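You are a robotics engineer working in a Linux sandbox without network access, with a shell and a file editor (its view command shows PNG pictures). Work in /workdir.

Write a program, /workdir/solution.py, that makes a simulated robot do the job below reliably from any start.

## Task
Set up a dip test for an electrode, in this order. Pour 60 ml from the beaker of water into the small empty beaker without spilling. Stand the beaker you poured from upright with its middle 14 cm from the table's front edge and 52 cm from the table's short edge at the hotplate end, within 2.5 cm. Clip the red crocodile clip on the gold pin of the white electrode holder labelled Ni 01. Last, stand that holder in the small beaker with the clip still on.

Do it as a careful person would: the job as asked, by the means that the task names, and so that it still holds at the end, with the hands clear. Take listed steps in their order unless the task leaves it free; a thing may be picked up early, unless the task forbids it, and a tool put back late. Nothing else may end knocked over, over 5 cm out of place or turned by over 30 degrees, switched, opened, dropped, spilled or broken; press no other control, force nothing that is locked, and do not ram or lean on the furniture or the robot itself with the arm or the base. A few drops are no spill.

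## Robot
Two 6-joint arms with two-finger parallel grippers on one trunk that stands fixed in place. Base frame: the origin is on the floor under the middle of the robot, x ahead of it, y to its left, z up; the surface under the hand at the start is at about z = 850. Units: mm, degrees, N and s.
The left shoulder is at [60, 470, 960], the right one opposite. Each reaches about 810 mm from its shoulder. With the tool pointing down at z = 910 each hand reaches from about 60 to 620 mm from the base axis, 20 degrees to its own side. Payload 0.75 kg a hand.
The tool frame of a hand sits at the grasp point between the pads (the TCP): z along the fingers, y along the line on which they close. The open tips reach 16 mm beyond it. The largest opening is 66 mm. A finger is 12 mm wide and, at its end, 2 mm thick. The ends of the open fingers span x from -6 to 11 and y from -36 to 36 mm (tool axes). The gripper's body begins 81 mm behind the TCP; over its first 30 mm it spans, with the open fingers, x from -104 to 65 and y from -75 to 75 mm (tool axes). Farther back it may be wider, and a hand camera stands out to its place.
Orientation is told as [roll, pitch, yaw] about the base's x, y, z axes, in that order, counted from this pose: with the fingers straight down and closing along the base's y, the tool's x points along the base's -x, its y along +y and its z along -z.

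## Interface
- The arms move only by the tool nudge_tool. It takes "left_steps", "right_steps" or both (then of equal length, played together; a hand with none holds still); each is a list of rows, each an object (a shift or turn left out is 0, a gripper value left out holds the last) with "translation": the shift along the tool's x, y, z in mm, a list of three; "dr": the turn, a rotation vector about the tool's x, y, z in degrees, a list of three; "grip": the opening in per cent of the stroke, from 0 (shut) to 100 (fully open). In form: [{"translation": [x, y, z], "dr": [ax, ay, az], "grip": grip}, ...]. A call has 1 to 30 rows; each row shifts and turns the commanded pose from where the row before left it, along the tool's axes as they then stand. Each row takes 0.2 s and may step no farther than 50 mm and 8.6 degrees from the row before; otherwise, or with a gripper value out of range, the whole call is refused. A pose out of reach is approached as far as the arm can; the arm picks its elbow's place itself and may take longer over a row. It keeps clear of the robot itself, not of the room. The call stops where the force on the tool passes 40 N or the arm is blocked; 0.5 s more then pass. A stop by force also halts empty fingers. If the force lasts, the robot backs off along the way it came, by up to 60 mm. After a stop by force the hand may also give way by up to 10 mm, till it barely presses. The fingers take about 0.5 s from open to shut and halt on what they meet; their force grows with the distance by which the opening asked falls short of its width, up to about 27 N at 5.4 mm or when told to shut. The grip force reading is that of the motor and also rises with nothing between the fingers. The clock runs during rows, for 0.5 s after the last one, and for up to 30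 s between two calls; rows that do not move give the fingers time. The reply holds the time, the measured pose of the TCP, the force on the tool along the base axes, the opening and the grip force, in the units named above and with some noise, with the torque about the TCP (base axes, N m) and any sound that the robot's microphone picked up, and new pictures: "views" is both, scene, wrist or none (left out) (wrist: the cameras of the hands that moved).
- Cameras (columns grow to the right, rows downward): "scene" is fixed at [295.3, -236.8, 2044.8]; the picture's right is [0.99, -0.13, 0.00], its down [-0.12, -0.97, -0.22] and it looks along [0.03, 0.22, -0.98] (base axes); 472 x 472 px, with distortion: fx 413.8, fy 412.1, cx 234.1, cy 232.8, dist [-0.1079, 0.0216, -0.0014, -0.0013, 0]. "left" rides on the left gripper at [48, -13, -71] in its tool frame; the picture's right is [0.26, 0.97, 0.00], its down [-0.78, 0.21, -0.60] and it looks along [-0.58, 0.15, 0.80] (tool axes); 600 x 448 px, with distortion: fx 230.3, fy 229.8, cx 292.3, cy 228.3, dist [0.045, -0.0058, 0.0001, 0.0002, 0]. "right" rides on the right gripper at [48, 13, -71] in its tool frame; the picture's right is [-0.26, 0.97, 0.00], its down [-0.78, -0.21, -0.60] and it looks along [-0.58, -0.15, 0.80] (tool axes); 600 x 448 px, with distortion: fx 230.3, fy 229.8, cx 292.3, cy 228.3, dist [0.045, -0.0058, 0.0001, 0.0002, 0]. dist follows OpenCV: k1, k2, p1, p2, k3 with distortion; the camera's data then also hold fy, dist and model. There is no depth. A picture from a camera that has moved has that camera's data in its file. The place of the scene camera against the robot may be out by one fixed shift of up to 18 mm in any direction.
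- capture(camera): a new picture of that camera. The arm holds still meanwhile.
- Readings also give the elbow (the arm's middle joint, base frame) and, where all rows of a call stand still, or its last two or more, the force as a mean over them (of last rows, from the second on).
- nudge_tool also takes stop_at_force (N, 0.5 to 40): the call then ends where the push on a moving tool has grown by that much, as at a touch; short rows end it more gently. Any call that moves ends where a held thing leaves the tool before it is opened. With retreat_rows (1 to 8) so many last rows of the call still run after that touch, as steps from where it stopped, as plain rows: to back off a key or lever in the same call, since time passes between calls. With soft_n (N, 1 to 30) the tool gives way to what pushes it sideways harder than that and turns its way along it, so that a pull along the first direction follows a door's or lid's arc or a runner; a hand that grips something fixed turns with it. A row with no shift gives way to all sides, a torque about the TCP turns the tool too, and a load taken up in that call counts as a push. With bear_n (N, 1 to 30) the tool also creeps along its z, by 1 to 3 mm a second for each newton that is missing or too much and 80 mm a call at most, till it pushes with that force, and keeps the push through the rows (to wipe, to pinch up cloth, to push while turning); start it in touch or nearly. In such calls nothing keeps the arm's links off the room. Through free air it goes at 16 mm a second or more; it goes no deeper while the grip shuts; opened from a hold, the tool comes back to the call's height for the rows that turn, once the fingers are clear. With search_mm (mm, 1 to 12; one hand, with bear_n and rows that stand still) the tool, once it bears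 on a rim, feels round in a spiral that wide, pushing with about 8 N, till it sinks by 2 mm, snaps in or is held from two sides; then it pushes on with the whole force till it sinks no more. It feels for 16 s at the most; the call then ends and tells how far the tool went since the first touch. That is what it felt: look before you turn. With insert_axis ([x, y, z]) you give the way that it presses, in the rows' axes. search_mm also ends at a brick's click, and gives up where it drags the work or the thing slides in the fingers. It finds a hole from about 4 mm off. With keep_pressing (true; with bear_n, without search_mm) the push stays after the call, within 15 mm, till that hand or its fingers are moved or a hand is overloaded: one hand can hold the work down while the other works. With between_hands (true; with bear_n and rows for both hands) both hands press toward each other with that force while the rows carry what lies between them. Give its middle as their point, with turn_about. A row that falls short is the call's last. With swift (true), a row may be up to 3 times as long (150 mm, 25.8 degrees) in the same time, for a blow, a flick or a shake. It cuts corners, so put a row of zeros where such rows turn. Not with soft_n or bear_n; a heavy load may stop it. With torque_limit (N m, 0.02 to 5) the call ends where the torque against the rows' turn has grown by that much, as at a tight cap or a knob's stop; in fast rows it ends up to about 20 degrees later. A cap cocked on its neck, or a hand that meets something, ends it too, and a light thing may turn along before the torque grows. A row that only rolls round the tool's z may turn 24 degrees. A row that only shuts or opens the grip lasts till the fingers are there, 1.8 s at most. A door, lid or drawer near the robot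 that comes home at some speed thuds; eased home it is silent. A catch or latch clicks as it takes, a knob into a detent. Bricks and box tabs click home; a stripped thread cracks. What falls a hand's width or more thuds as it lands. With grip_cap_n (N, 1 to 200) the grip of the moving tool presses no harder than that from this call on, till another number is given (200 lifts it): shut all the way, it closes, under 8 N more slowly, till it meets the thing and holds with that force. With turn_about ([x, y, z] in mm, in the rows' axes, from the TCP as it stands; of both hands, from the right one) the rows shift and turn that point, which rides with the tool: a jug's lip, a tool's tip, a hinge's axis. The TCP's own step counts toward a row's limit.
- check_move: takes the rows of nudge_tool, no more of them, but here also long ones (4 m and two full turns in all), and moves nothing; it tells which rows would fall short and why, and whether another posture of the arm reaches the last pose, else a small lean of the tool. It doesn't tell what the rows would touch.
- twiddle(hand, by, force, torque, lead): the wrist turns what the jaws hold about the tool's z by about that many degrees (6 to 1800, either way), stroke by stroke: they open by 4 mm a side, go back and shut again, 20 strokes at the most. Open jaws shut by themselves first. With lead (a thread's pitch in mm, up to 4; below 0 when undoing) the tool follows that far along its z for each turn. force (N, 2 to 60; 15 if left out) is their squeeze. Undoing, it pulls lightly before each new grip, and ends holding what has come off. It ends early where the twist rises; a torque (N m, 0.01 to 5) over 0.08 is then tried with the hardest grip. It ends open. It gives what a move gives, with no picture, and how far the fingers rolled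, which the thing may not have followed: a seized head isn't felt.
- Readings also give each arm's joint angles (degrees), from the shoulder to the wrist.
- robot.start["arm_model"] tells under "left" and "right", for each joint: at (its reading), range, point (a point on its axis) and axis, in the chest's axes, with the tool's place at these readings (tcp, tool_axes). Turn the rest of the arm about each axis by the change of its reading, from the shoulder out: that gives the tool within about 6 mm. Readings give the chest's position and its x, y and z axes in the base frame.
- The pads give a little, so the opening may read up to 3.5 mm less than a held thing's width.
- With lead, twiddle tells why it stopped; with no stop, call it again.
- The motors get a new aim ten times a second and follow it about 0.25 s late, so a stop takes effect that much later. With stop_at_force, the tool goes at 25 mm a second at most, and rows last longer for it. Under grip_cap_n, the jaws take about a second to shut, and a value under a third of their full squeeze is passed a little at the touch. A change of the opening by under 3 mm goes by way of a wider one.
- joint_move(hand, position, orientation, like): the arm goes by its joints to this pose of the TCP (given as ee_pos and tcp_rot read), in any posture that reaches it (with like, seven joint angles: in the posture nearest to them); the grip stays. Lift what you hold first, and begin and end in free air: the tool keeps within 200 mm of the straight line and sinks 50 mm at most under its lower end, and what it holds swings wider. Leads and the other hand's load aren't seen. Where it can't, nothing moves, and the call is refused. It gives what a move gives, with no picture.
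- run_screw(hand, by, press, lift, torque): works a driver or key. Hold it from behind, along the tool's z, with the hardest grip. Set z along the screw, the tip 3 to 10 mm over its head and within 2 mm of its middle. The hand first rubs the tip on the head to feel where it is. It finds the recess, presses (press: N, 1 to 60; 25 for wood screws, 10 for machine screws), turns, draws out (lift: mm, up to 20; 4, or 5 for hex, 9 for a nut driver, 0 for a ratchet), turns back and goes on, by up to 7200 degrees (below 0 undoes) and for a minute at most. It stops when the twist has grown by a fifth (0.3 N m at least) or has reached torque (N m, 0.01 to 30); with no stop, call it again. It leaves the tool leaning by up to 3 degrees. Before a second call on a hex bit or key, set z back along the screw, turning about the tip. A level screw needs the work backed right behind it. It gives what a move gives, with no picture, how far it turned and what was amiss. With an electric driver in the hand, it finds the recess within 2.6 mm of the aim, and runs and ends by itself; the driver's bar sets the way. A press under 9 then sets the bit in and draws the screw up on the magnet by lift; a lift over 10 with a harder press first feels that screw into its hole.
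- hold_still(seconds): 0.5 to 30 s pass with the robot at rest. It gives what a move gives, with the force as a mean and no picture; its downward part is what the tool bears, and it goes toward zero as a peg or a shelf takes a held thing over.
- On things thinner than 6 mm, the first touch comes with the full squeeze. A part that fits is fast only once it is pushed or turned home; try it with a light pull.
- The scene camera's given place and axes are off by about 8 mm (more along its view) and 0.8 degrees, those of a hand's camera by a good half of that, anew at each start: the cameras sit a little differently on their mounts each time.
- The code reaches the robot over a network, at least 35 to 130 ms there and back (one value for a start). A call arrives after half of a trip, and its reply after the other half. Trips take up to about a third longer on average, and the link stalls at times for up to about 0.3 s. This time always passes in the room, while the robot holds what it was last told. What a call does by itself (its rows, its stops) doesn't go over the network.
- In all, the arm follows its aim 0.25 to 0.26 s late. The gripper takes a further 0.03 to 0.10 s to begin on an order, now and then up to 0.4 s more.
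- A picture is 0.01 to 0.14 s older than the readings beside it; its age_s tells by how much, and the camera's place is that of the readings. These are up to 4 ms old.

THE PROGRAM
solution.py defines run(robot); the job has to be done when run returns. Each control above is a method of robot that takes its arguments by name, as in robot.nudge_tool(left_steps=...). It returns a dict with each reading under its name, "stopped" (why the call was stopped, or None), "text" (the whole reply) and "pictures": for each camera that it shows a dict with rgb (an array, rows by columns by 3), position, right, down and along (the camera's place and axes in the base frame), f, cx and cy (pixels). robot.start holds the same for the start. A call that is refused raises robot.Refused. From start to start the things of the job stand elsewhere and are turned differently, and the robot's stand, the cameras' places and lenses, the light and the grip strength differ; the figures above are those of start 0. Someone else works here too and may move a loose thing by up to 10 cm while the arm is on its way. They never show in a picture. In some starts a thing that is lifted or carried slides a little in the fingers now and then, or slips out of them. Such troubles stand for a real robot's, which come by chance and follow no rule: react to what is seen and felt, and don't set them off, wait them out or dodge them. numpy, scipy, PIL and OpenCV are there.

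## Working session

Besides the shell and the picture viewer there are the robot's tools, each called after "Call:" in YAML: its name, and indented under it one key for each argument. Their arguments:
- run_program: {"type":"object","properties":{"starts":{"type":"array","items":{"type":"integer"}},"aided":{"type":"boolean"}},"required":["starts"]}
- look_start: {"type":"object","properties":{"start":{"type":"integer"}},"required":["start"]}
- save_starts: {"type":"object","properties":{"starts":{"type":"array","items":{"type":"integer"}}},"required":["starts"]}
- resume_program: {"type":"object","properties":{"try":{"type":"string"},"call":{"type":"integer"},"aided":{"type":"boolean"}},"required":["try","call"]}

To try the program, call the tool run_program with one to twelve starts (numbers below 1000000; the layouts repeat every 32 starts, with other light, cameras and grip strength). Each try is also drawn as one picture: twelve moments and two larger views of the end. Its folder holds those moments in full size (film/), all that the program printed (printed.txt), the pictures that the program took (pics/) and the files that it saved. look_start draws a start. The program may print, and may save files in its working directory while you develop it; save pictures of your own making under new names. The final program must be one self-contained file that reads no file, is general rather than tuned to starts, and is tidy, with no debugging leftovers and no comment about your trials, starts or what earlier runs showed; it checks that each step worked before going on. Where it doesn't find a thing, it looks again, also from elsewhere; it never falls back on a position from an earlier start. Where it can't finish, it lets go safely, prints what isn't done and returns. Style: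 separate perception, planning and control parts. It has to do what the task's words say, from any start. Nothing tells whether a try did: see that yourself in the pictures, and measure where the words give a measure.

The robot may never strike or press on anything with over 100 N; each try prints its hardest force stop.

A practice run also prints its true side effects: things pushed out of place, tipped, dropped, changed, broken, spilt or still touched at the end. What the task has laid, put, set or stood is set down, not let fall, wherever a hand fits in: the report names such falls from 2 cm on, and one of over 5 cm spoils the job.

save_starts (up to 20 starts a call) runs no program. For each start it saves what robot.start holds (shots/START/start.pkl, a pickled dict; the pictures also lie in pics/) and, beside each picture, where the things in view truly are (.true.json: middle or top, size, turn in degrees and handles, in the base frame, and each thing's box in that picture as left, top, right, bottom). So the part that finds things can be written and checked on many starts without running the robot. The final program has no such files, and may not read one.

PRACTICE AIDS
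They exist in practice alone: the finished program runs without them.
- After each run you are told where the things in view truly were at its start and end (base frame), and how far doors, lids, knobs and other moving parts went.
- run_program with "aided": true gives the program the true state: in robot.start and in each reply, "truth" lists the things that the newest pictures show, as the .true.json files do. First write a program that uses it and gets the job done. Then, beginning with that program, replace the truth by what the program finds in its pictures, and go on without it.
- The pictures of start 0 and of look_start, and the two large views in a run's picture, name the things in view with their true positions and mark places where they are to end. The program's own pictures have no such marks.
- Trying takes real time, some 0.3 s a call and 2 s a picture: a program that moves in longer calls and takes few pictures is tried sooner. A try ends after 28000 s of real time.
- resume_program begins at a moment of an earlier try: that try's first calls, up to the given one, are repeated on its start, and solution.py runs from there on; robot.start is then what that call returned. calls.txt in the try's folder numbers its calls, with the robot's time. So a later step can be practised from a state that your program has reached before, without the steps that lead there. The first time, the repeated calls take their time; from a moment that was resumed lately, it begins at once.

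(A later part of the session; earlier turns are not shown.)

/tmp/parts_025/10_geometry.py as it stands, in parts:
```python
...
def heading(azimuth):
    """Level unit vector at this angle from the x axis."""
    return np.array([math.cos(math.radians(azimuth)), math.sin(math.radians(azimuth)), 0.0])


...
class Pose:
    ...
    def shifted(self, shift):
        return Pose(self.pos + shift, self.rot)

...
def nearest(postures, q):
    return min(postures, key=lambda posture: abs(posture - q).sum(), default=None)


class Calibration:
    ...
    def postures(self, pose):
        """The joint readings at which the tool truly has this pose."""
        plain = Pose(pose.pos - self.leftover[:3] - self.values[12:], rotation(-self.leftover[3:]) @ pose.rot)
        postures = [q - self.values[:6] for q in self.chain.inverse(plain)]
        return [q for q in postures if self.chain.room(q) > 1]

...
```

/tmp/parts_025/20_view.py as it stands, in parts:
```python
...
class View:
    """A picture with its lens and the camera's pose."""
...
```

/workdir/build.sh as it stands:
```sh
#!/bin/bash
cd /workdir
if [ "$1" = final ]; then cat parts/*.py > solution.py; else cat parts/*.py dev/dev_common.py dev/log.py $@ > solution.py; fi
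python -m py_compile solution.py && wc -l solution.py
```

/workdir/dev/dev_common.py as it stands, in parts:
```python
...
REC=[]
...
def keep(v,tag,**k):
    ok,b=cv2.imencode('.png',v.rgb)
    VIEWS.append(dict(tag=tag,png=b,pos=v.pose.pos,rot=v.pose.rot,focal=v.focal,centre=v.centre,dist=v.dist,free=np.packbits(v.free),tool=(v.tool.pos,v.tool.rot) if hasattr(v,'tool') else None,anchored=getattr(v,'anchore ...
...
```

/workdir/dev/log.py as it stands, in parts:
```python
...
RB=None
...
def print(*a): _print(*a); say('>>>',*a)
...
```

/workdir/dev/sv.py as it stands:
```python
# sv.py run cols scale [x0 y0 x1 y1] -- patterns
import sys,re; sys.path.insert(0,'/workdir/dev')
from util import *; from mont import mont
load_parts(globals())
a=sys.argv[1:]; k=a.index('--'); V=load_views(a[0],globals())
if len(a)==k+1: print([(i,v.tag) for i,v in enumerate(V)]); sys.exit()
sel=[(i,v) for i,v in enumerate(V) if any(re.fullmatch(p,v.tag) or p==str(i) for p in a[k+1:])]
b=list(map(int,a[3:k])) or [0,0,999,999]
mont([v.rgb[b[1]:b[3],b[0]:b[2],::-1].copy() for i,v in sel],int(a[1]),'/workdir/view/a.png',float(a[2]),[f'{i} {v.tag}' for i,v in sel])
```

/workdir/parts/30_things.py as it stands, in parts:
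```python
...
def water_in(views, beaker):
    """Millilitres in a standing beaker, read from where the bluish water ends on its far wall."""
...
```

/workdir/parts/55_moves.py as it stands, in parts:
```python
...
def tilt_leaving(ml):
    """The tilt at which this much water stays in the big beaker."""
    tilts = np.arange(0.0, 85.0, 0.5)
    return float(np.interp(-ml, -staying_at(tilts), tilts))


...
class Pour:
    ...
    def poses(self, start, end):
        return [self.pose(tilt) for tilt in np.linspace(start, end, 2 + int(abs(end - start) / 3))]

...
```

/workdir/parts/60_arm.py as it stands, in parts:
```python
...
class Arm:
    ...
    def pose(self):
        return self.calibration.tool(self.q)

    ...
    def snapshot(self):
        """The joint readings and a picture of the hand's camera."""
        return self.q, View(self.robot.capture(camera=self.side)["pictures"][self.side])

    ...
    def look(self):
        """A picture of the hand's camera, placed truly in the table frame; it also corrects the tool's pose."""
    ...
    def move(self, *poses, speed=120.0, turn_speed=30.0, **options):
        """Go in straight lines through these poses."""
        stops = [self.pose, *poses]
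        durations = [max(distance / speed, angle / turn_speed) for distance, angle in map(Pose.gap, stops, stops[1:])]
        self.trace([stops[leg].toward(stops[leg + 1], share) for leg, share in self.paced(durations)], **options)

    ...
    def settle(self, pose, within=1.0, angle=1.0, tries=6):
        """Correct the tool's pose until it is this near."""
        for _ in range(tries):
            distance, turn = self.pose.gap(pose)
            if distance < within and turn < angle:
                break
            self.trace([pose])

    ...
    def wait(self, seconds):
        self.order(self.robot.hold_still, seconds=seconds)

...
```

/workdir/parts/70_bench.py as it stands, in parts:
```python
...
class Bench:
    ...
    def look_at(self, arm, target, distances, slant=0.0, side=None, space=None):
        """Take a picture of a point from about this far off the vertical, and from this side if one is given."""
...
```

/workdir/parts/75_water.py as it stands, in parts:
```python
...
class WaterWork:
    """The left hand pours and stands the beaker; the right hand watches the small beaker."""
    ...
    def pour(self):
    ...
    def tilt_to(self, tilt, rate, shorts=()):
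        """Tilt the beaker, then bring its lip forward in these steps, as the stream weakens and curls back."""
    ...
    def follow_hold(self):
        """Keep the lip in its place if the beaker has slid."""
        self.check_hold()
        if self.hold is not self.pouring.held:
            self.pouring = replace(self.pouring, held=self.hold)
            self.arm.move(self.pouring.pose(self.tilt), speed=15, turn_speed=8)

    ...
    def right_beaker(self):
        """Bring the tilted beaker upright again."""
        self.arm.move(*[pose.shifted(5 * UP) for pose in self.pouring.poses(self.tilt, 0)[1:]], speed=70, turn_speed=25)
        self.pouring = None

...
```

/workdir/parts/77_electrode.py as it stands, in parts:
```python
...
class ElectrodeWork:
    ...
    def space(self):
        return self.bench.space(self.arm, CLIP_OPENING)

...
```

View /workdir/view/a.png

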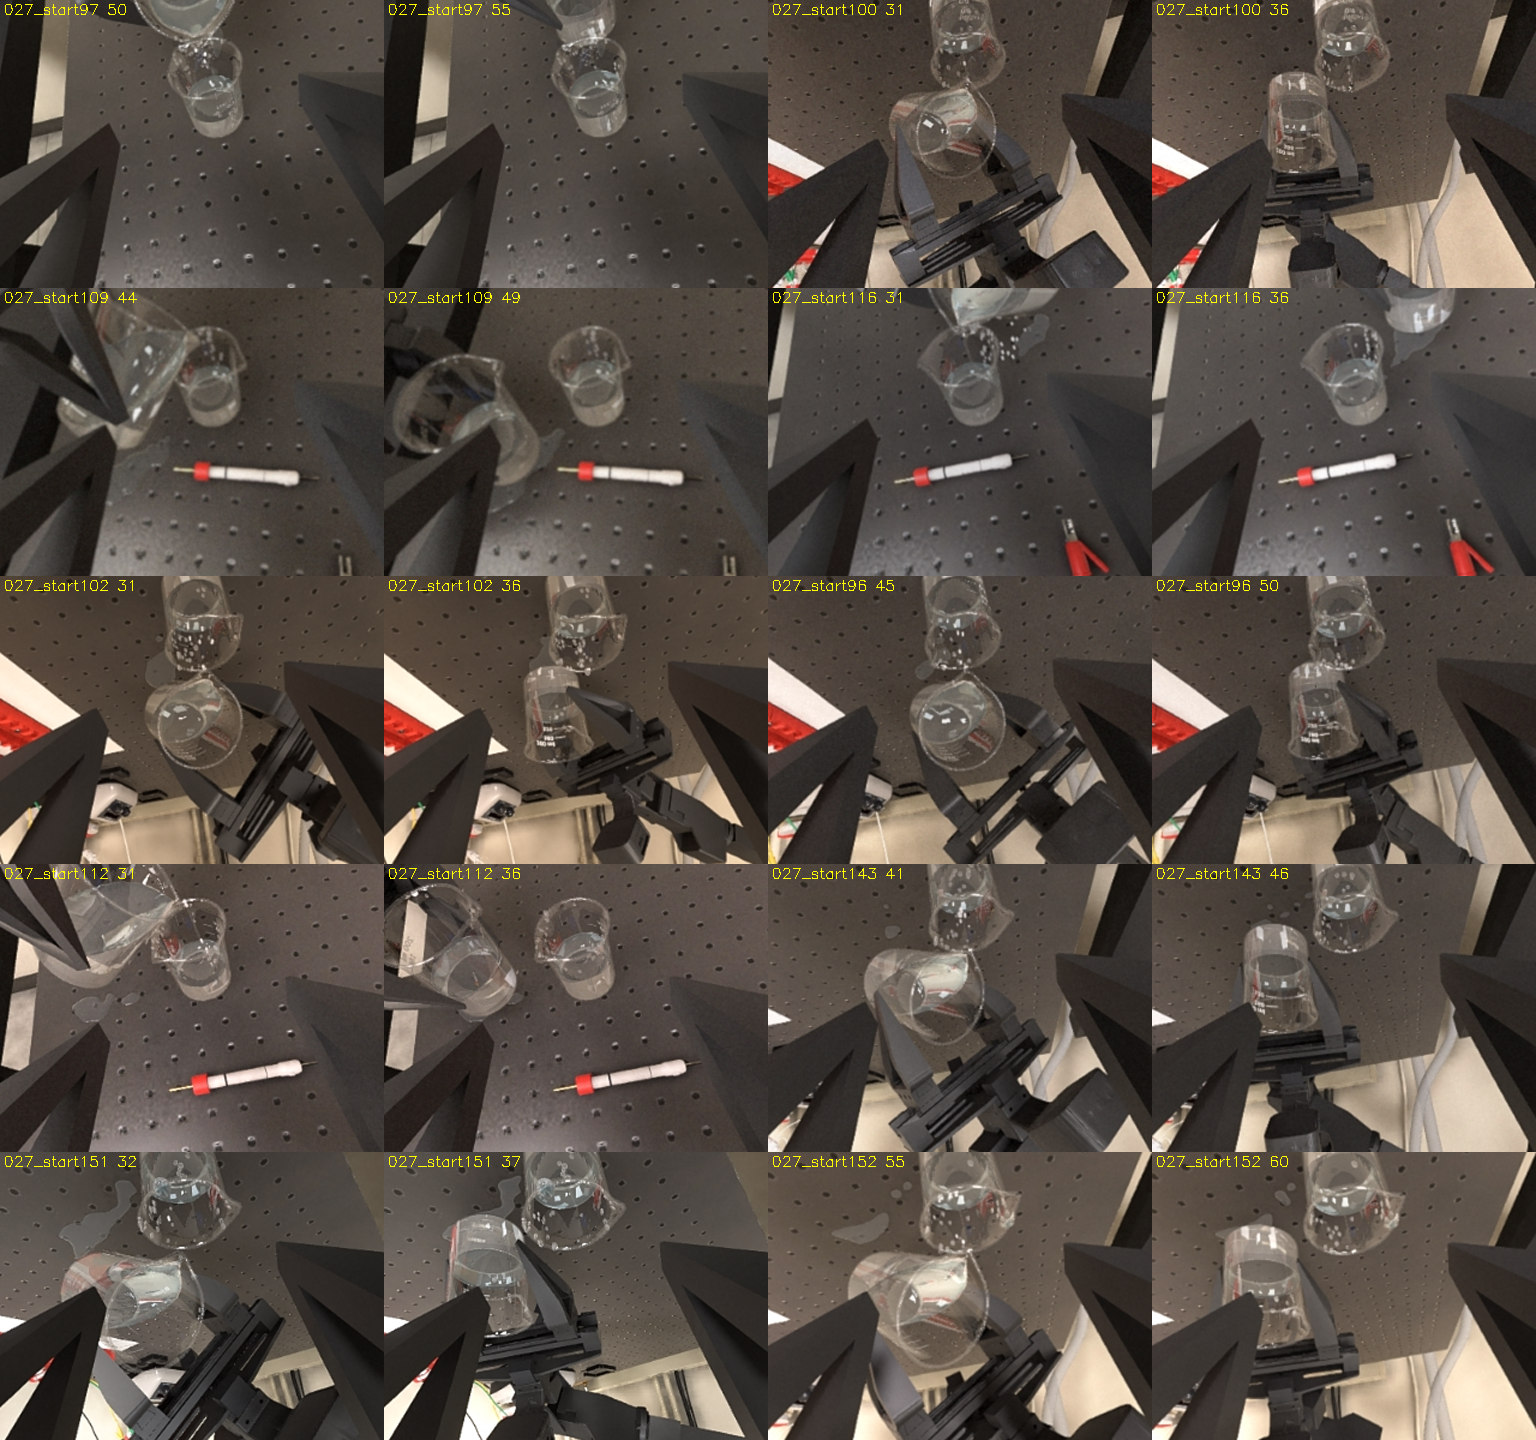

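```bash
cd /workdir && ls -la dev/ runs | head -150; cat dev/e13.py
```

```text
dev/:
total 78836
drwxr-xr-x  2 agent agent     4096 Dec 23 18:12 .
drwxr-xr-x 11 agent agent     4096 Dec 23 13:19 ..
-rw-r--r--  1 agent agent    57248 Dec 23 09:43 cal.pkl
-rw-r--r--  1 agent agent      420 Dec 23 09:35 crop.py
-rw-r--r--  1 agent agent     1978 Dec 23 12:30 dev_common.py
-rw-r--r--  1 agent agent      822 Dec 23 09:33 e1.py
-rw-r--r--  1 agent agent     2570 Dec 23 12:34 e10.py
-rw-r--r--  1 agent agent      915 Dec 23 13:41 e11.py
-rw-r--r--  1 agent agent     1793 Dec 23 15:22 e12.py
-rw-r--r--  1 agent agent     1066 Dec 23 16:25 e13.py
-rw-r--r--  1 agent agent     1514 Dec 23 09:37 e2.py
-rw-r--r--  1 agent agent      331 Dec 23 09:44 e3.py
-rw-r--r--  1 agent agent     1556 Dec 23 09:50 e4.py
-rw-r--r--  1 agent agent     3124 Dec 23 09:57 e5.py
-rw-r--r--  1 agent agent     3205 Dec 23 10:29 e6.py
-rw-r--r--  1 agent agent     2558 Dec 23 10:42 e7.py
-rw-r--r--  1 agent agent     1959 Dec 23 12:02 e8.py
-rw-r--r--  1 agent agent     3966 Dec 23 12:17 e9.py
-rw-r--r--  1 agent agent      361 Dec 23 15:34 ed.py
-rw-r--r--  1 agent agent 80418093 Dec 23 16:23 holdset.pkl
-rw-r--r--  1 agent agent      895 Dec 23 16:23 holdset.py
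-rw-r--r--  1 agent agent     2522 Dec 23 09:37 kin.py
-rw-r--r--  1 agent agent      844 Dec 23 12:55 layouts.py
-rw-r--r--  1 agent agent     1840 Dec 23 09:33 lib0.py
-rw-r--r--  1 agent agent     4492 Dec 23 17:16 log.py
-rw-r--r--  1 agent agent      585 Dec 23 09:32 ls.py
-rw-r--r--  1 agent agent     1493 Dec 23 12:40 mkset.py
-rw-r--r--  1 agent agent      799 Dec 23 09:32 mont.py
-rw-r--r--  1 agent agent      929 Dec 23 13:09 moves.py
-rw-r--r--  1 agent agent      485 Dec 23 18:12 pud.py
-rw-r--r--  1 agent agent      687 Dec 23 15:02 spots.py
-rw-r--r--  1 agent agent      570 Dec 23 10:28 sv.py
-rw-r--r--  1 agent agent      759 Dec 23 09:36 t1.py
-rw-r--r--  1 agent agent      417 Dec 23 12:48 t10.py
-rw-r--r--  1 agent agent     1587 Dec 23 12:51 t11.py
-rw-r--r--  1 agent agent     1915 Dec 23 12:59 t12.py
-rw-r--r--  1 agent agent     2196 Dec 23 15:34 t13.py
-rw-r--r--  1 agent agent      704 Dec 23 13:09 t14.py
-rw-r--r--  1 agent agent      766 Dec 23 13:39 t15.py
-rw-r--r--  1 agent agent     1709 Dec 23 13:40 t16.py
-rw-r--r--  1 agent agent     2106 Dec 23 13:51 t17.py
-rw-r--r--  1 agent agent     1022 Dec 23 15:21 t18.py
-rw-r--r--  1 agent agent     1184 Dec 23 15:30 t19.py
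-rw-r--r--  1 agent agent      717 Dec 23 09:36 t2.py
-rw-r--r--  1 agent agent      412 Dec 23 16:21 t20.py
-rw-r--r--  1 agent agent      735 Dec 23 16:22 t21.py
-rw-r--r--  1 agent agent     1639 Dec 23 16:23 t22.py
-rw-r--r--  1 agent agent      759 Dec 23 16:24 t23.py
-rw-r--r--  1 agent agent     1888 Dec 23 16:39 t24.py
-rw-r--r--  1 agent agent     1472 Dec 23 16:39 t25.py
-rw-r--r--  1 agent agent     1033 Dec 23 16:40 t26.py
-rw-r--r--  1 agent agent     1633 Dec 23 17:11 t27.py
-rw-r--r--  1 agent agent      886 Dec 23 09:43 t3.py
-rw-r--r--  1 agent agent     2324 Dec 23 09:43 t4.py
-rw-r--r--  1 agent agent     3706 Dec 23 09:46 t5.py
-rw-r--r--  1 agent agent     1252 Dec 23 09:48 t6.py
-rw-r--r--  1 agent agent     1101 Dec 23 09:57 t7.py
-rw-r--r--  1 agent agent     1549 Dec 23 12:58 t8.py
-rw-r--r--  1 agent agent      974 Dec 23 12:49 t9.py
-rw-r--r--  1 agent agent     3094 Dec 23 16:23 util.py
-rw-r--r--  1 agent agent     7208 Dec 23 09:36 vis.py

runs:
total 292
drwxr-xr-x 73 agent agent 4096 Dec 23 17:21 .
drwxr-xr-x 11 agent agent 4096 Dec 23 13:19 ..
drwxr-xr-x  3 agent agent 4096 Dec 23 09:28 002_start1
drwxr-xr-x  4 agent agent 4096 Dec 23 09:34 004_start0
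drwxr-xr-x  4 agent agent 4096 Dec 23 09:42 005_start0
drwxr-xr-x  4 agent agent 4096 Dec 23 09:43 005_start3
drwxr-xr-x  4 agent agent 4096 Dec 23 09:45 006_start0
drwxr-xr-x  4 agent agent 4096 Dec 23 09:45 006_start3
drwxr-xr-x  4 agent agent 4096 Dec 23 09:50 007_start0
drwxr-xr-x  4 agent agent 4096 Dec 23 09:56 008_start0
drwxr-xr-x  4 agent agent 4096 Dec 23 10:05 009_start0
drwxr-xr-x  4 agent agent 4096 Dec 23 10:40 010_start0
drwxr-xr-x  4 agent agent 4096 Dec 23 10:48 011_start0
drwxr-xr-x  4 agent agent 4096 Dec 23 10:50 011_start1
drwxr-xr-x  4 agent agent 4096 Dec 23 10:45 011_start21
drwxr-xr-x  4 agent agent 4096 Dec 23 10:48 011_start30
drwxr-xr-x  4 agent agent 4096 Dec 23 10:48 011_start7
drwxr-xr-x  4 agent agent 4096 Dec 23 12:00 012_start9
drwxr-xr-x  4 agent agent 4096 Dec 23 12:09 013_start9
drwxr-xr-x  4 agent agent 4096 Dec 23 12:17 014_start9
drwxr-xr-x  4 agent agent 4096 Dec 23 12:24 015_start9
drwxr-xr-x  4 agent agent 4096 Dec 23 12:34 016_start2
drwxr-xr-x  4 agent agent 4096 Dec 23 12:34 016_start6
drwxr-xr-x  4 agent agent 4096 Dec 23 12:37 017_start1
drwxr-xr-x  4 agent agent 4096 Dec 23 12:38 017_start10
drwxr-xr-x  4 agent agent 4096 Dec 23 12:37 017_start14
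drwxr-xr-x  4 agent agent 4096 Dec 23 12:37 017_start20
drwxr-xr-x  4 agent agent 4096 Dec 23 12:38 017_start23
drwxr-xr-x  4 agent agent 4096 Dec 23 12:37 017_start26
drwxr-xr-x  4 agent agent 4096 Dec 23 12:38 017_start28
drwxr-xr-x  4 agent agent 4096 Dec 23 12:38 017_start3
drwxr-xr-x  4 agent agent 4096 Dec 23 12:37 017_start31
drwxr-xr-x  4 agent agent 4096 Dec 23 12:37 017_start4
drwxr-xr-x  4 agent agent 4096 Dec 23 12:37 017_start5
drwxr-xr-x  4 agent agent 4096 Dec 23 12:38 017_start8
drwxr-xr-x  4 agent agent 4096 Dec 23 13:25 018_start0
drwxr-xr-x  4 agent agent 4096 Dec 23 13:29 018_start2
drwxr-xr-x  4 agent agent 4096 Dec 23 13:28 018_start24
drwxr-xr-x  4 agent agent 4096 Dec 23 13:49 019_start2
drwxr-xr-x  4 agent agent 4096 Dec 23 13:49 019_start34
drwxr-xr-x  4 agent agent 4096 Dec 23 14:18 020_start0
drwxr-xr-x  4 agent agent 4096 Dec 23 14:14 020_start2
drwxr-xr-x  4 agent agent 4096 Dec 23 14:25 020_start24
drwxr-xr-x  4 agent agent 4096 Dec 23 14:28 020_start9
drwxr-xr-x  4 agent agent 4096 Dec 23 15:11 021_start9
drwxr-xr-x  4 agent agent 4096 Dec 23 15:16 022_start9
drwxr-xr-x  4 agent agent 4096 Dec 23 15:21 023_start9
drwxr-xr-x  4 agent agent 4096 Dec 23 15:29 024_start9
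drwxr-xr-x  4 agent agent 4096 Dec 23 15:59 025_start100
drwxr-xr-x  4 agent agent 4096 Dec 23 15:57 025_start102
drwxr-xr-x  4 agent agent 4096 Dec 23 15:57 025_start106
drwxr-xr-x  4 agent agent 4096 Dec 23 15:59 025_start107
drwxr-xr-x  4 agent agent 4096 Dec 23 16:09 025_start109
drwxr-xr-x  4 agent agent 4096 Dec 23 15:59 025_start112
drwxr-xr-x  4 agent agent 4096 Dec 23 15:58 025_start115
drwxr-xr-x  4 agent agent 4096 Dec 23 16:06 025_start116
drwxr-xr-x  4 agent agent 4096 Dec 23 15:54 025_start119
drwxr-xr-x  4 agent agent 4096 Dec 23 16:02 025_start127
drwxr-xr-x  4 agent agent 4096 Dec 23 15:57 025_start96
drwxr-xr-x  4 agent agent 4096 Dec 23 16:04 025_start97
drwxr-xr-x  4 agent agent 4096 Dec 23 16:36 026_start119
drwxr-xr-x  4 agent agent 4096 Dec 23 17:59 027_start100
drwxr-xr-x  4 agent agent 4096 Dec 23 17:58 027_start102
drwxr-xr-x  4 agent agent 4096 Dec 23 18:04 027_start109
drwxr-xr-x  4 agent agent 4096 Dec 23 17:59 027_start112
drwxr-xr-x  4 agent agent 4096 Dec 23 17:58 027_start116
drwxr-xr-x  4 agent agent 4096 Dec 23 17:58 027_start127
drwxr-xr-x  4 agent agent 4096 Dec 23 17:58 027_start138
drwxr-xr-x  4 agent agent 4096 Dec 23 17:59 027_start143
drwxr-xr-x  4 agent agent 4096 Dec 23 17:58 027_start151
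drwxr-xr-x  4 agent agent 4096 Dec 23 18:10 027_start152
drwxr-xr-x  4 agent agent 4096 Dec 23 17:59 027_start96
drwxr-xr-x  4 agent agent 4096 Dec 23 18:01 027_start97
REPLAY=('025_start119',83)
class Done(BaseException): pass
def _lower(self,place,spout):
    arm=self.arm
    down = hand_at(arm.held, place, spout)
    for rep in range(2):
        start=arm.pose; play=arm.play.copy()
        say('start above by %.1f'%(start.pos[2]-down.pos[2]),play.T)
        for step in np.arange(3,start.pos[2]-down.pos[2]+12,3):
            arm.trace([start.shifted(-step*UP)]); arm.play=play.copy()
            say('aim %.1f is %.1f lag %.1f'%(start.pos[2]-step-down.pos[2],arm.pose.pos[2]-down.pos[2],arm.pose.pos[2]-start.pos[2]+step),(arm.pose.pos-start.pos)[:2],'%.1f'%arm.pose.gap(start)[1],arm.force,arm.opening)
        arm.move(start.shifted(-8*UP),speed=25); arm.look()
    start=arm.pose
    r=arm.robot.nudge_tool(left_steps=[{}]*10,bear_n=4,insert_axis=(arm.reading.rot.T@-UP).tolist()); arm.take(r)
    say(r['text']); say(arm.pose.pos-down.pos,arm.pose.gap(start),arm.force)
    arm.look()
    say(RB.truth['rinse beaker'])
    raise Done
WaterWork.lower=_lower
_r2=run
def run(robot):
    try: _r2(robot)
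    except Done: pass
```

```bash
cd /workdir && cat dev/e11.py dev/e12.py; for r in 019_start2 021_start9 022_start9 023_start9 024_start9; do echo == $r; head -c 1200 runs/$r/printed.txt; done; sed -n 55,90p runs/027_start127/calls.txt | cut -c1-200
```

```text
# calibration by pouring on the table
def _go(robot):
    cx=robot.start['pictures']['left']['cx']
    bench=Bench(robot); bench.survey(); w=WaterWork(bench)
    water,small=w.locate_beakers()
    fake=replace(small,foot=small.foot+[95,20,0]); bench.things[SMALL_BEAKER]=fake
    bench.small_stays=lambda v:True
    w.check_hold=lambda:None
    tilts=(tilt_leaving(150),tilt_leaving(90))
    route,pour,postures=plan_pour(w.space(),w.arm.q,water,fake,tilts)
    w.pick_up(route,pour.held,postures); pour=w.carry_to_pour(tilts)
    w.pouring=pour,0.; w.tilt_to(30,10); w.arm.look(); w.arm.settle(pour.pose(30),1,.7)
    T=57 if abs(cx-CX2)<.01 else 68
    w.tilt_to(T,8); w.arm.wait(4); w.arm.look(); w.watcher.look(); say('tilt',T,vs(WATER_BEAKER,w.arm.pose@w.arm.held))
    w.right_beaker(); w.set_down([w.goal+[30,40,0]],w.ANY_SPOUT); bench.rest(bench.right); bench.locate(w.arm,WATER_BEAKER)
_run=_go
CX2= 292.3
REPLAY=('020_start9',66)
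class Done(BaseException): pass
def tip(self,pour,staying):
    self.pouring = pour, 0.0
    self.tilt_to(pour.first_flow - 7, 10.0)
    self.follow_hold()
    self.arm.settle(self.pouring[0].pose(self.pouring[1]), 1.5, 0.7)
    self.bench.check_small(self.watcher.look())
    def pose(self, tilt, BACK=9):
        ahead = heading(self.direction)
        rot = rotation(tilt * np.cross(UP, ahead)) @ rotation(self.direction * UP)
        back = np.interp(tilt, [0, self.first_flow - 4], [54, BACK])
        lip = at_height(self.small.foot - back * ahead, self.small.kind.height)
        tool = Pose(lip - rot @ WATER_BEAKER.lip, rot) @ self.held.inverse()
        out, over = self.small.out_and_over(tool.apply(self.outside))
        lift = max((self.GAP - over - 3 * np.maximum(out - self.GAP, 0)).max(), CARRY_HEIGHT - self.small.kind.height - over.min())
        return tool.shifted(lift * UP)
    Pour.pose=pose
    self.arm.settle(self.pouring[0].pose(self.pouring[1]), 1.5, 0.7); self.arm.wait(2.0)
    pour,start=self.pouring
    self.arm.trace([pour.pose(a) for a in np.linspace(start,54,11)[1:]]+[pour.pose(54,b) for b in (7,4,1,-2,-2)])
    self.arm.wait(2.5); print('ml',[round(water_in([self.watcher.look()],pour.small),1) for _ in range(3)])
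    self.arm.trace([pour.pose(a,-2) for a in (55.3,56.5)])
    self.arm.wait(2.5); print('ml',[round(water_in([self.watcher.look()],pour.small),1) for _ in range(3)])
    self.arm.trace([pour.pose(a,b) for a,b in ((54,-2),(50,0),(46,4))]); self.pouring=pour,46
    self.right_beaker()
    self.arm.move(self.arm.pose.shifted(60*heading(90)),speed=70)
    print('ml',water_in([self.watcher.look()],pour.small))
    raise Done
WaterWork.tip=tip
_run2=run
def run(robot):
    try: _run2(robot)
    except Done: pass
== 019_start2
[13] left calibrated [-0.5 -0.1  0.2  1.7  1.  -0.6 -3.4  3.9  1.3 -0.3 -0.3 -0.1 -8.  -9.7  0.4] [-11.4 -10.7   0. ] [103, 100, 175, 160, 204, 225]
[22] right calibrated [  1.4   0.2  -0.2  -4.9  -1.3  -2.5   4.7  -3.2   0.1  -0.   -0.2   0.  -18.1  -5.7  -1.4] [-10.1  -6.5   0. ] [215, 182, 155, 207, 217]
[23] edges 228.0 686.0 SH [-12.5 -11.8   0. ] [-10.1  -6.5   0. ]
[23]     beaker of water 0.30 err [0.6 0.2 0. ] tilt 0.0/0 az 0/-51.0
[23]     small beaker 0.24 err [ 0.1  0.  -0.5] tilt 0.0/0 az 0/-81.0
[23]     electrode holder 0.39 err [-0.2 -0.2  0.4] tilt 88.0/88 az -0/-90.0
[23]     red clip 0.30 err [-0.2 -0.1  0.5] tilt 90.0/90 az 89/0.0
[26]   refit run/locate_beakers/locate v11 holes 124 0.37 by [ 0.2 -0.2] err [ 0.2 -0.2 -0.5] tilt 0.0/0 az 0/-81.0
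[28]   spout -82 lead 0.063
[30]   spout -82 lead 0.074
[30]   water small beaker v13 0.0 tilt 0
[30]   refit locate_beakers/locate/examine v13 holes 158 0.33 by [ 1.1 -0.6] err [ 1.3 -0.4 -0.5] tilt 0.0/0 az -82/-81.0
[30] located left small beaker 0.32 err [ 0.2  0.2 -0.5] tilt 0.0/0 az -82/-81.0 ml 0.0
[32]   refit run/locate_beakers/locate v14 holes 217 0.28 by [-1.8 -2. ] err [-1.2 -1.8  0. ] tilt 0.0/0 az 0/-51.0
[3== 021_start9
------ live from here
first flow 34.205892464665496 [(27, np.float64(29.9)), (34, np.float64(29.3)), (40, np.float64(22.7)), (50, np.float64(16.8)), (57, np.float64(12.0))]
ml 36.99954306183084
ml 60.100062449137745
ml 59.256353525196424
calls 76 views 30
== 022_start9
------ live from here
first flow 34.205892464665496 [(27, np.float64(29.9)), (34, np.float64(29.3)), (40, np.float64(22.7)), (50, np.float64(16.8)), (57, np.float64(12.0))]
first flow 34.205892464665496 [(27, np.float64(22.4)), (34, np.float64(23.6)), (40, np.float64(18.7)), (50, np.float64(12.3)), (57, np.float64(9.7))]
ml 37.757515295217395
ml 62.2416747991098
ml 58.523033288101296
calls 78 views 30
== 023_start9
------ live from here
first flow 34.205892464665496 [(27, np.float64(29.9)), (34, np.float64(29.3)), (40, np.float64(22.7)), (50, np.float64(16.8)), (57, np.float64(12.0))]
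first flow 34.205892464665496 [(27, np.float64(22.4)), (34, np.float64(23.6)), (40, np.float64(18.7)), (50, np.float64(12.3)), (57, np.float64(9.7))]
[30.  32.8 35.5 38.3 41.1 43.9 46.7 49.4 52.2 55.  51.3 47.7 44. ]
ml 29.951112519963797
[46.7 49.3 52.  54.7 57.3 60.  56.3 52.7 49. ]
ml 53.59847539654644
ml 49.701815168958476
calls 78 views 30
== 024_start9
------ live from here
ml [50.9, 51.6, 50.6]
ml [62.1, 62.2, 62.4]
ml 60.83110161415493
calls 84 views 34
55 115.8 s nudge_tool
56 115.8 s capture
57 116.1 s capture
58 116.3 s capture
59 117.8 s nudge_tool
60 121.2 s nudge_tool
61 121.3 s capture
62 121.5 s capture
63 122.9 s nudge_tool
64 125.0 s hold_still
65 125.0 s capture
66 128.4 s nudge_tool
67 131.5 s hold_still
68 131.6 s capture
69 131.8 s capture
70 132.1 s capture
71 132.3 s capture
72 134.1 s nudge_tool
73 135.7 s nudge_tool
74 138.7 s hold_still
75 138.8 s capture
76 139.1 s capture
77 142.9 s nudge_tool
78 143.0 s capture
79 148.7 s nudge_tool
80 149.5 s nudge_tool
81 150.3 s nudge_tool
82 151.1 s nudge_tool
83 151.8 s nudge_tool
84 152.6 s nudge_tool
85 153.4 s nudge_tool
86 154.4 s nudge_tool
87 155.3 s nudge_tool
88 156.1 s nudge_tool
89 159.7 s nudge_tool
90 162.9 s nudge_tool
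```

```bash
cd /workdir && cp -r parts /tmp/parts_027 && cat > dev/e14.py <<'EOF'
REPLAY=('027_start127',65)
class Done(BaseException): pass
def snap(self,tag,n=1):
    for _ in range(n):
        _,v=self.watcher.snapshot(); v.pose=self.last.pose; v.free=self.last.free; v.tool=self.arm.pose
        keep(v,'%s t%.1f'%(tag,REC[-1][1].get('t',0)-self.t0),truth={k:dict(t) for k,t in RB.truth.items()},n=RB.n)
def tip(self,pour,staying):
    self.pouring = pour
    self.follow_hold()
    self.tilt_to(pour.first_flow - 8, 10.0)
    self.follow_hold()
    self.arm.settle(self.pouring.pose(pour.first_flow - 8), 1.5, 0.7)
    self.arm.wait(1.5)
    self.last=self.watcher.look(); self.t0=REC[-1][1].get('t',0)
    experiment(self,staying)
    self.right_beaker()
    self.arm.move(self.arm.pose.shifted(75*heading(pour.direction+90)),speed=70)
    small=pour.small
    v=[self.watcher.look(),self.watcher.look()]; print('final ml %.1f'%water_in(v,small))
    self.bench.look_at(self.watcher,small.foot-45*heading(pour.direction),(200,240),20.0,-90)
    raise Done
WaterWork.tip=tip
_run2=run
def run(robot):
    try: _run2(robot)
    except Done: pass
EOF
cat > dev/x1.py <<'EOF'
def experiment(self,staying):
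    self.tilt_to(tilt_leaving(staying-47),13.0,())
    snap(self,'A',20)
    self.tilt_to(self.tilt+3.5,13.0,())
    snap(self,'B',12)
EOF
./build.sh dev/e14.py dev/x1.py
```

```text
2360 solution.py
```

Call:
resume_program:
  try: "027_start127"
  call: 65
  aided: true

```text
start 127: the program ran to its end; ended at 166 s after 40 calls; force stops 0; side effects: spilled 7 ml or g; rinse beaker is still touched; something was spilt; picture: runs/028_start127/film.png
truly, at the start (base frame, mm): rinse beaker middle [402.0, 236.0, 892.0], turned 33.0 degrees; small beaker middle [386.0, 24.0, 886.0], turned -68.0 degrees; optical table front edge top [325.0, 130.0, 850.0], turned -90.0 degrees; red crocodile clip middle [471.0, -121.0, 855.0], turned 0.0 degrees; electrode holder middle [391.0, -40.0, 856.0], turned -90.0 degrees
truly, at the end (base frame, mm): rinse beaker middle [262.0, 44.0, 919.0], turned 31.0 degrees; small beaker middle [386.0, 24.0, 886.0], turned -68.0 degrees; optical table front edge top [325.0, 130.0, 850.0], turned -90.0 degrees; red crocodile clip middle [471.0, -121.0, 855.0], turned 0.0 degrees; electrode holder middle [391.0, -40.0, 856.0], turned -90.0 degrees; paper strip middle [648.0, 32.0, 850.0], its own corners [[618.0, 304.0, 850.0], [619.0, -240.0, 850.0], [677.0, -240.0, 850.0], [676.0, 304.0, 850.0]], 100% lying open; red lead middle [545.0, -312.0, 852.0]; webcam middle [689.0, -298.0, 909.0], turned -90.0 degrees; paper strip middle [771.0, 20.0, 850.0], its own corners [[745.0, 292.0, 850.0], [744.0, -252.0, 850.0], [798.0, -252.0, 850.0], [799.0, 292.0, 850.0]], 100% lying open
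truly, parts that move: heat knob turns from 0 (shut) to 280 (open) degrees: 0 at the start, 0 to 0 on the way, 0 at the end; stirring speed knob turns from 0 (shut) to 280 (open) degrees: 0 at the start, 0 to 0 on the way, 0 at the end; potentiostat run button slides from 0 (shut) to 2 (open) mm: -0 at the start, -0 to -0 on the way, -0 at the end
------ live from here
final ml 48.8
calls 105 views 65
```

```bash
cd /workdir && python dev/sv.py 028_start127 6 1.7 200 100 350 240 -- 'A .*' 'B .*' 62 63 64
```

```text
(no output)
```

View /workdir/view/a.png

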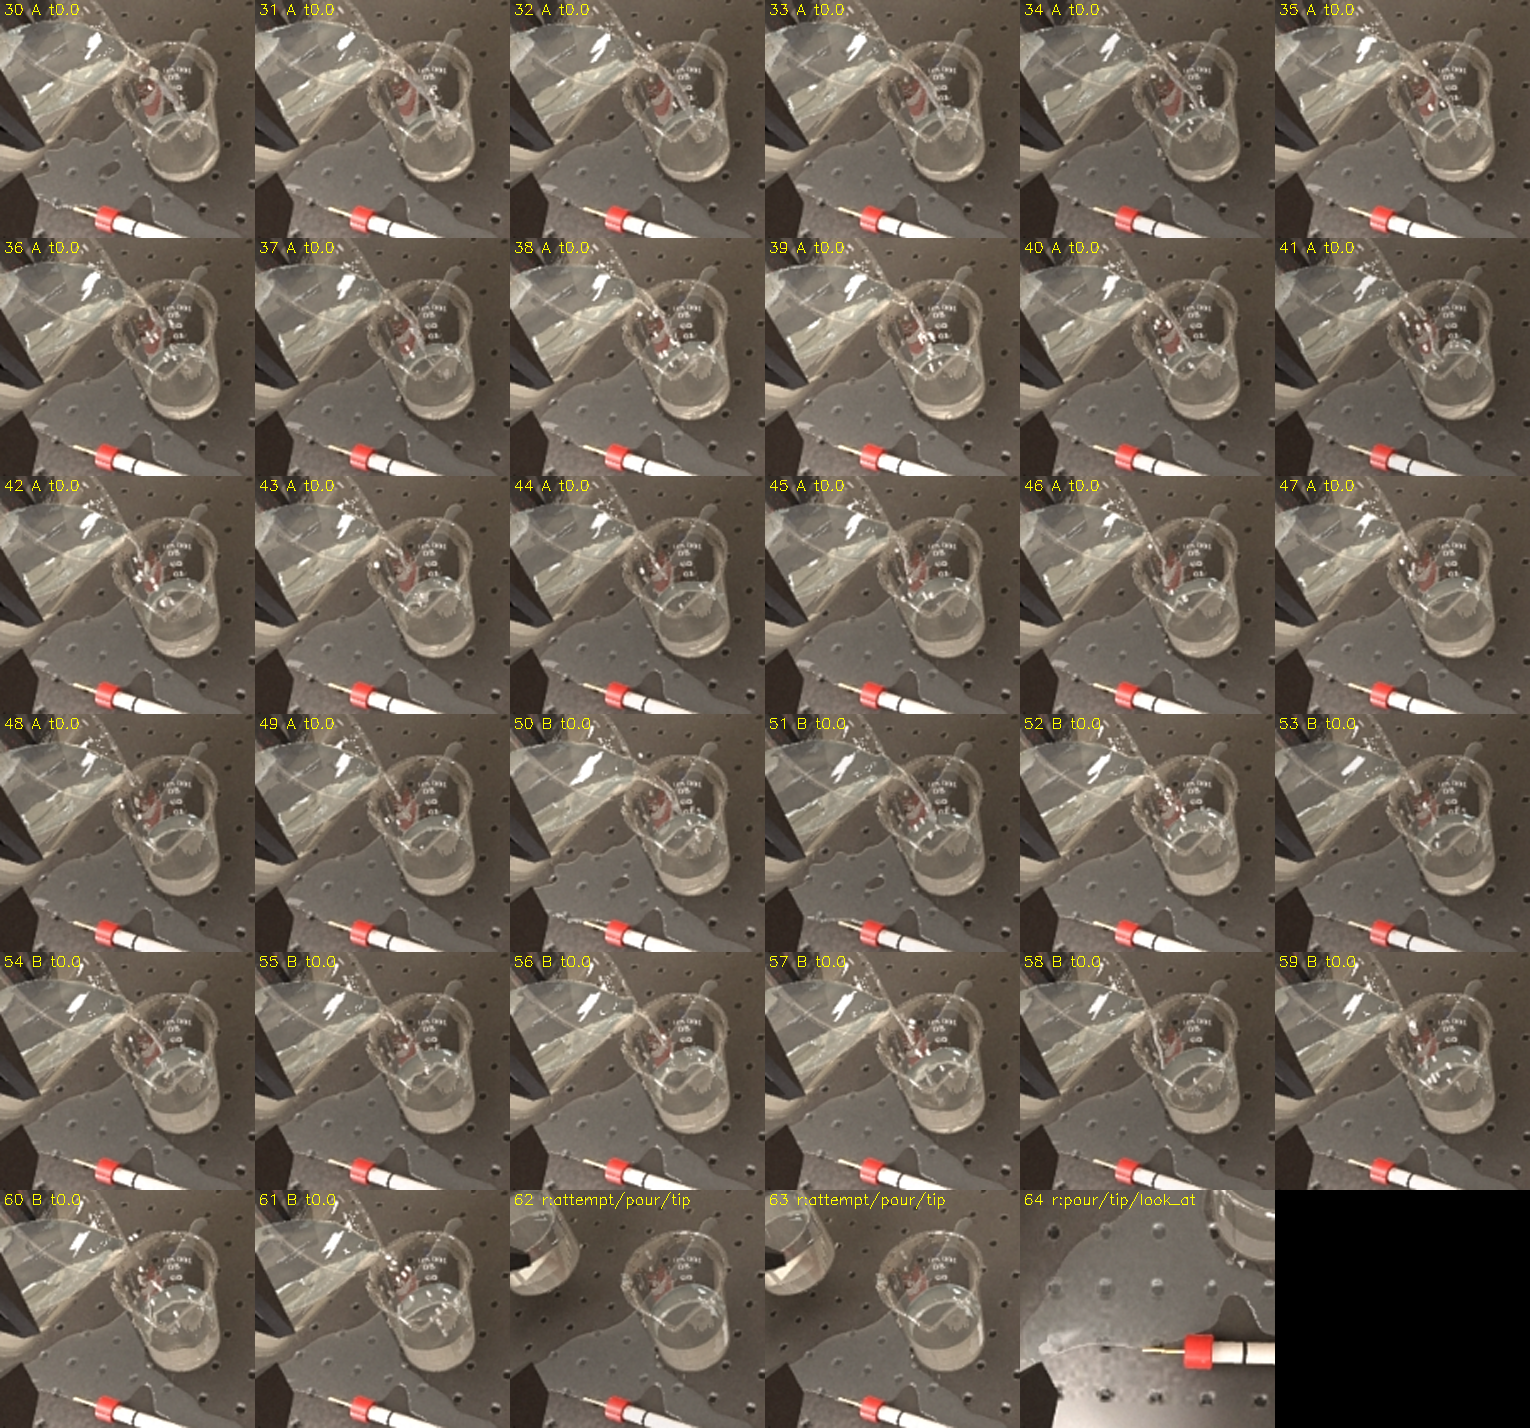

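```bash
cd /workdir && python dev/sv.py 028_start127 2 1.2 -- 29 30 62 64; tail -45 runs/028_start127/calls.txt | head -30 | tr '\n' ';'; tail -5 runs/028_start127/log.txt
```

```text
61 121.3 s capture;62 121.5 s capture;63 122.9 s nudge_tool;64 125.0 s hold_still;65 125.0 s capture;66 154.0 s nudge_tool;67 154.1 s capture;68 154.2 s capture;69 154.3 s capture;70 154.4 s capture;71 154.5 s capture;72 154.6 s capture;73 154.7 s capture;74 154.8 s capture;75 154.9 s capture;76 155.0 s capture;77 155.1 s capture;78 155.2 s capture;79 155.3 s capture;80 155.4 s capture;81 155.5 s capture;82 155.6 s capture;83 155.7 s capture;84 155.8 s capture;85 155.9 s capture;86 156.0 s capture;87 157.0 s nudge_tool;88 157.1 s capture;89 157.2 s capture;90 157.2 s capture;[62]   hold tip/follow_hold/check_hold v28 holes [39, 165] 0.31 err [ 0.6 -0.3 -0.6] tilt 27.5/27 az 30/29.0 
[65] >>> ------ live from here
[103]   water small beaker v63 48.8 tilt 1
[103] >>> final ml 48.8
[105] >>> calls 105 views 65
```

View /workdir/view/a.png

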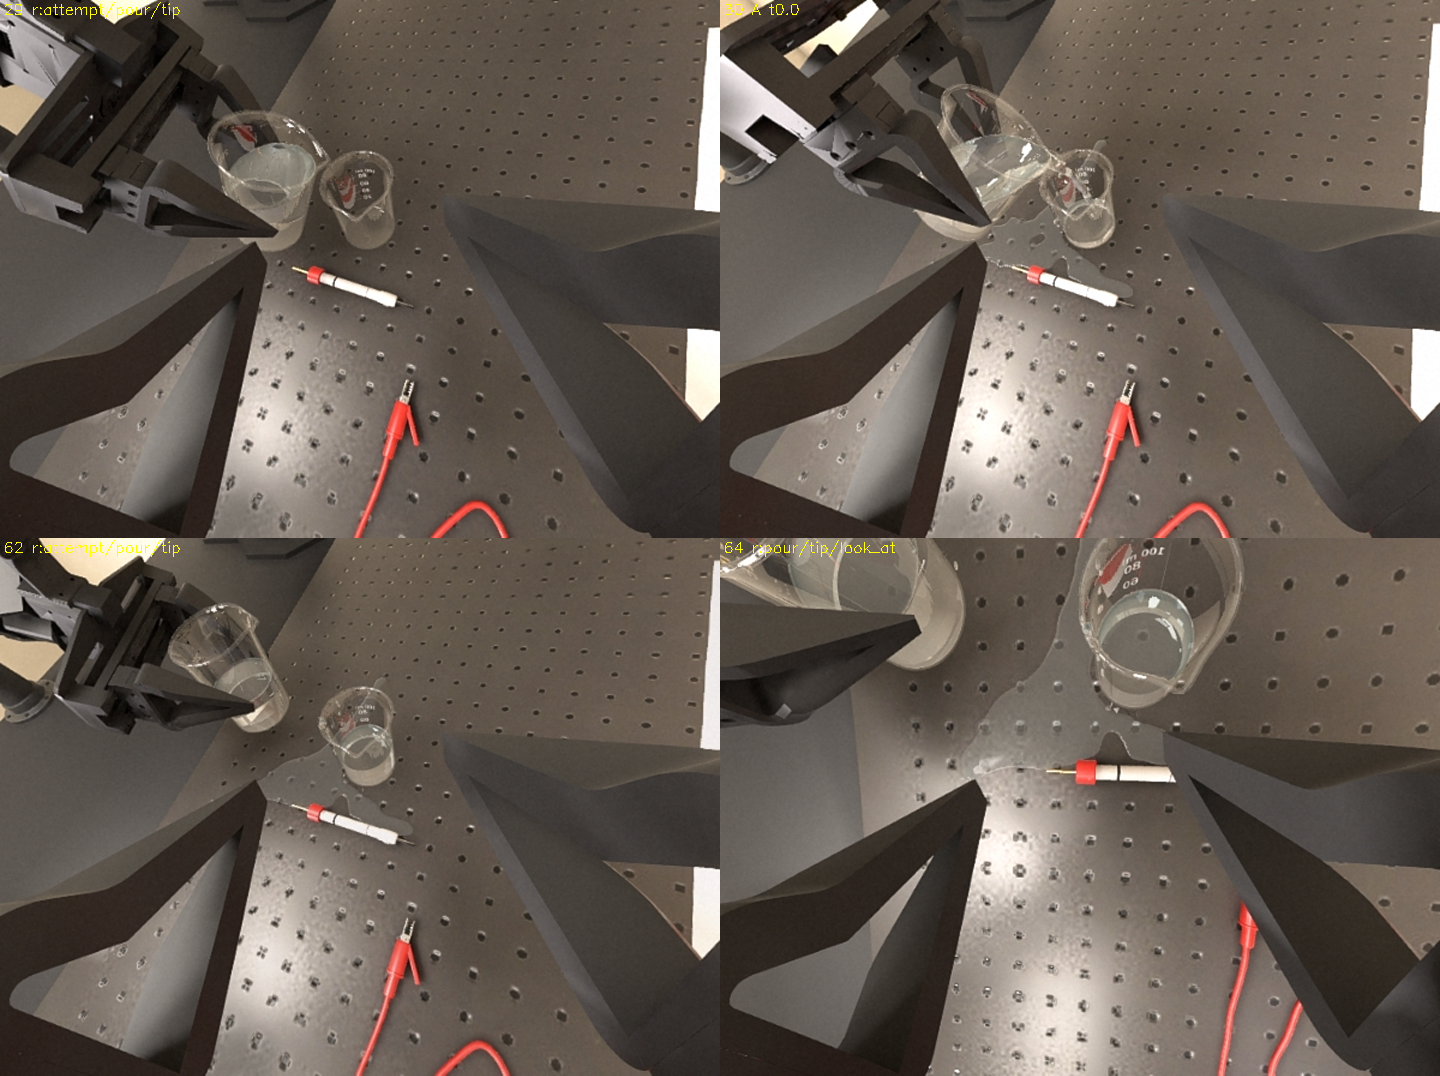

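```bash
cd /workdir && cat > dev/e14.py <<'EOF'
REPLAY=('027_start127',58)
class Done(BaseException): pass
def snap(self,tag,n=1):
    for _ in range(n):
        r=self.watcher.robot.capture(camera='right'); v=View(r['pictures']['right']); v.pose=self.last.pose; v.free=self.last.free; v.tool=self.arm.pose
        keep(v,'%s %s %.0f'%(tag,_,RB.truth['rinse beaker']['tilt']),truth={k:dict(t) for k,t in RB.truth.items()},n=RB.n)
def tip(self,pour,staying):
    self.pouring = pour
    self.follow_hold()
    small=pour.small
    self.arm.wait(0.5)
    post=[nearest(self.arm.calibration.postures(p),self.arm.q) for p in pour.poses(0,62)]
    self.bench.look_at(self.watcher,small.top-15*heading(pour.direction),(125,140,160,180),62.0,pour.direction-90,replace(self.bench.space(self.watcher,other_postures=post),floor=30.,sight=.6))
    self.tilt_to(pour.first_flow - 8, 10.0)
    self.arm.look()
    self.arm.settle(self.pouring.pose(pour.first_flow - 8), 1.5, 0.7)
    self.arm.wait(1.5)
    self.last=self.watcher.look()
    experiment(self,staying)
    self.right_beaker()
    self.arm.move(self.arm.pose.shifted(75*heading(pour.direction+90)),speed=70)
    v=[self.watcher.look(),self.watcher.look()]; print('final ml %.1f'%water_in(v,small))
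    self.bench.look_at(self.watcher,small.foot-45*heading(pour.direction),(200,240),20.0,-90)
    raise Done
WaterWork.tip=tip
_run2=run
def run(robot):
    try: _run2(robot)
    except Done: pass
EOF
cat > dev/x1.py <<'EOF'
def experiment(self,staying):
    self.arm.wait(8); snap(self,'w',1)
    for t in (30,33,36,39,42):
        self.tilt_to(t,13.0,())
        snap(self,'T%d'%t,7)
EOF
./build.sh dev/e14.py dev/x1.py
```

```text
2363 solution.py
```

Call:
resume_program:
  try: "027_start127"
  call: 58
  aided: true

```text
start 127: the program ran to its end; ended at 175 s after 56 calls; force stops 0; side effects: spilled 8 ml or g; rinse beaker is still touched; something was spilt; picture: runs/029_start127/film.png
truly, at the start (base frame, mm): rinse beaker middle [402.0, 236.0, 892.0], turned 33.0 degrees; small beaker middle [386.0, 24.0, 886.0], turned -68.0 degrees; optical table front edge top [325.0, 130.0, 850.0], turned -90.0 degrees; red crocodile clip middle [471.0, -121.0, 855.0], turned 0.0 degrees; electrode holder middle [391.0, -40.0, 856.0], turned -90.0 degrees
truly, at the end (base frame, mm): rinse beaker middle [265.0, 44.0, 920.0], turned 26.0 degrees; small beaker middle [386.0, 24.0, 886.0], turned -68.0 degrees; optical table front edge top [325.0, 130.0, 850.0], turned -90.0 degrees; red crocodile clip middle [471.0, -121.0, 855.0], turned 0.0 degrees; electrode holder middle [391.0, -40.0, 856.0], turned -90.0 degrees; paper strip middle [648.0, 32.0, 850.0], its own corners [[618.0, 304.0, 850.0], [619.0, -240.0, 850.0], [677.0, -240.0, 850.0], [676.0, 304.0, 850.0]], 100% lying open; red lead middle [545.0, -312.0, 852.0]; webcam middle [689.0, -298.0, 909.0], turned -90.0 degrees; paper strip middle [771.0, 20.0, 850.0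], its own corners [[745.0, 292.0, 850.0], [744.0, -252.0, 850.0], [798.0, -252.0, 850.0], [799.0, 292.0, 850.0]], 100% lying open
truly, parts that move: heat knob turns from 0 (shut) to 280 (open) degrees: 0 at the start, 0 to 0 on the way, 0 at the end; stirring speed knob turns from 0 (shut) to 280 (open) degrees: 0 at the start, 0 to 0 on the way, 0 at the end; potentiostat run button slides from 0 (shut) to 2 (open) mm: -0 at the start, -0 to -0 on the way, -0 at the end
------ live from here
final ml 0.0
calls 114 views 69
```

```bash
cd /workdir && python dev/sv.py 029_start127 7 1.15 190 80 380 280 -- 'w .*' 'T.*' 68; grep -n "hold\|refit" runs/029_start127/log.txt | tail -5
```

```text
26:[53]   hold pour/carry_to_pour/check_hold v22 holes [23, 186] 0.27 err [ 0.1 -1.3 -0.6] tilt 0.1/0 az 34/34.0 
27:[54]   refit carry_to_pour/watched_small/small_stays v23 holes 187 0.50 by [-0.6  0.9] err [-0.6  1.2 -0.5] tilt 0.0/0 az -68/-68.0
28:[54] plan_pour_from_hand 0.1s [('dir', 30, 'hold', np.float64(45.0), -15)]
29:[56]   refit carry_to_pour/watched_small/small_stays v24 holes 179 0.51 by [-0.8  1.1] err [-0.7  1.3 -0.5] tilt 0.0/0 az -68/-68.0
31:[58]   hold tip/follow_hold/check_hold v26 holes [21, 180] 0.33 err [ 0.1 -1.3 -0.3] tilt 0.6/0 az 31/30.0 
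```

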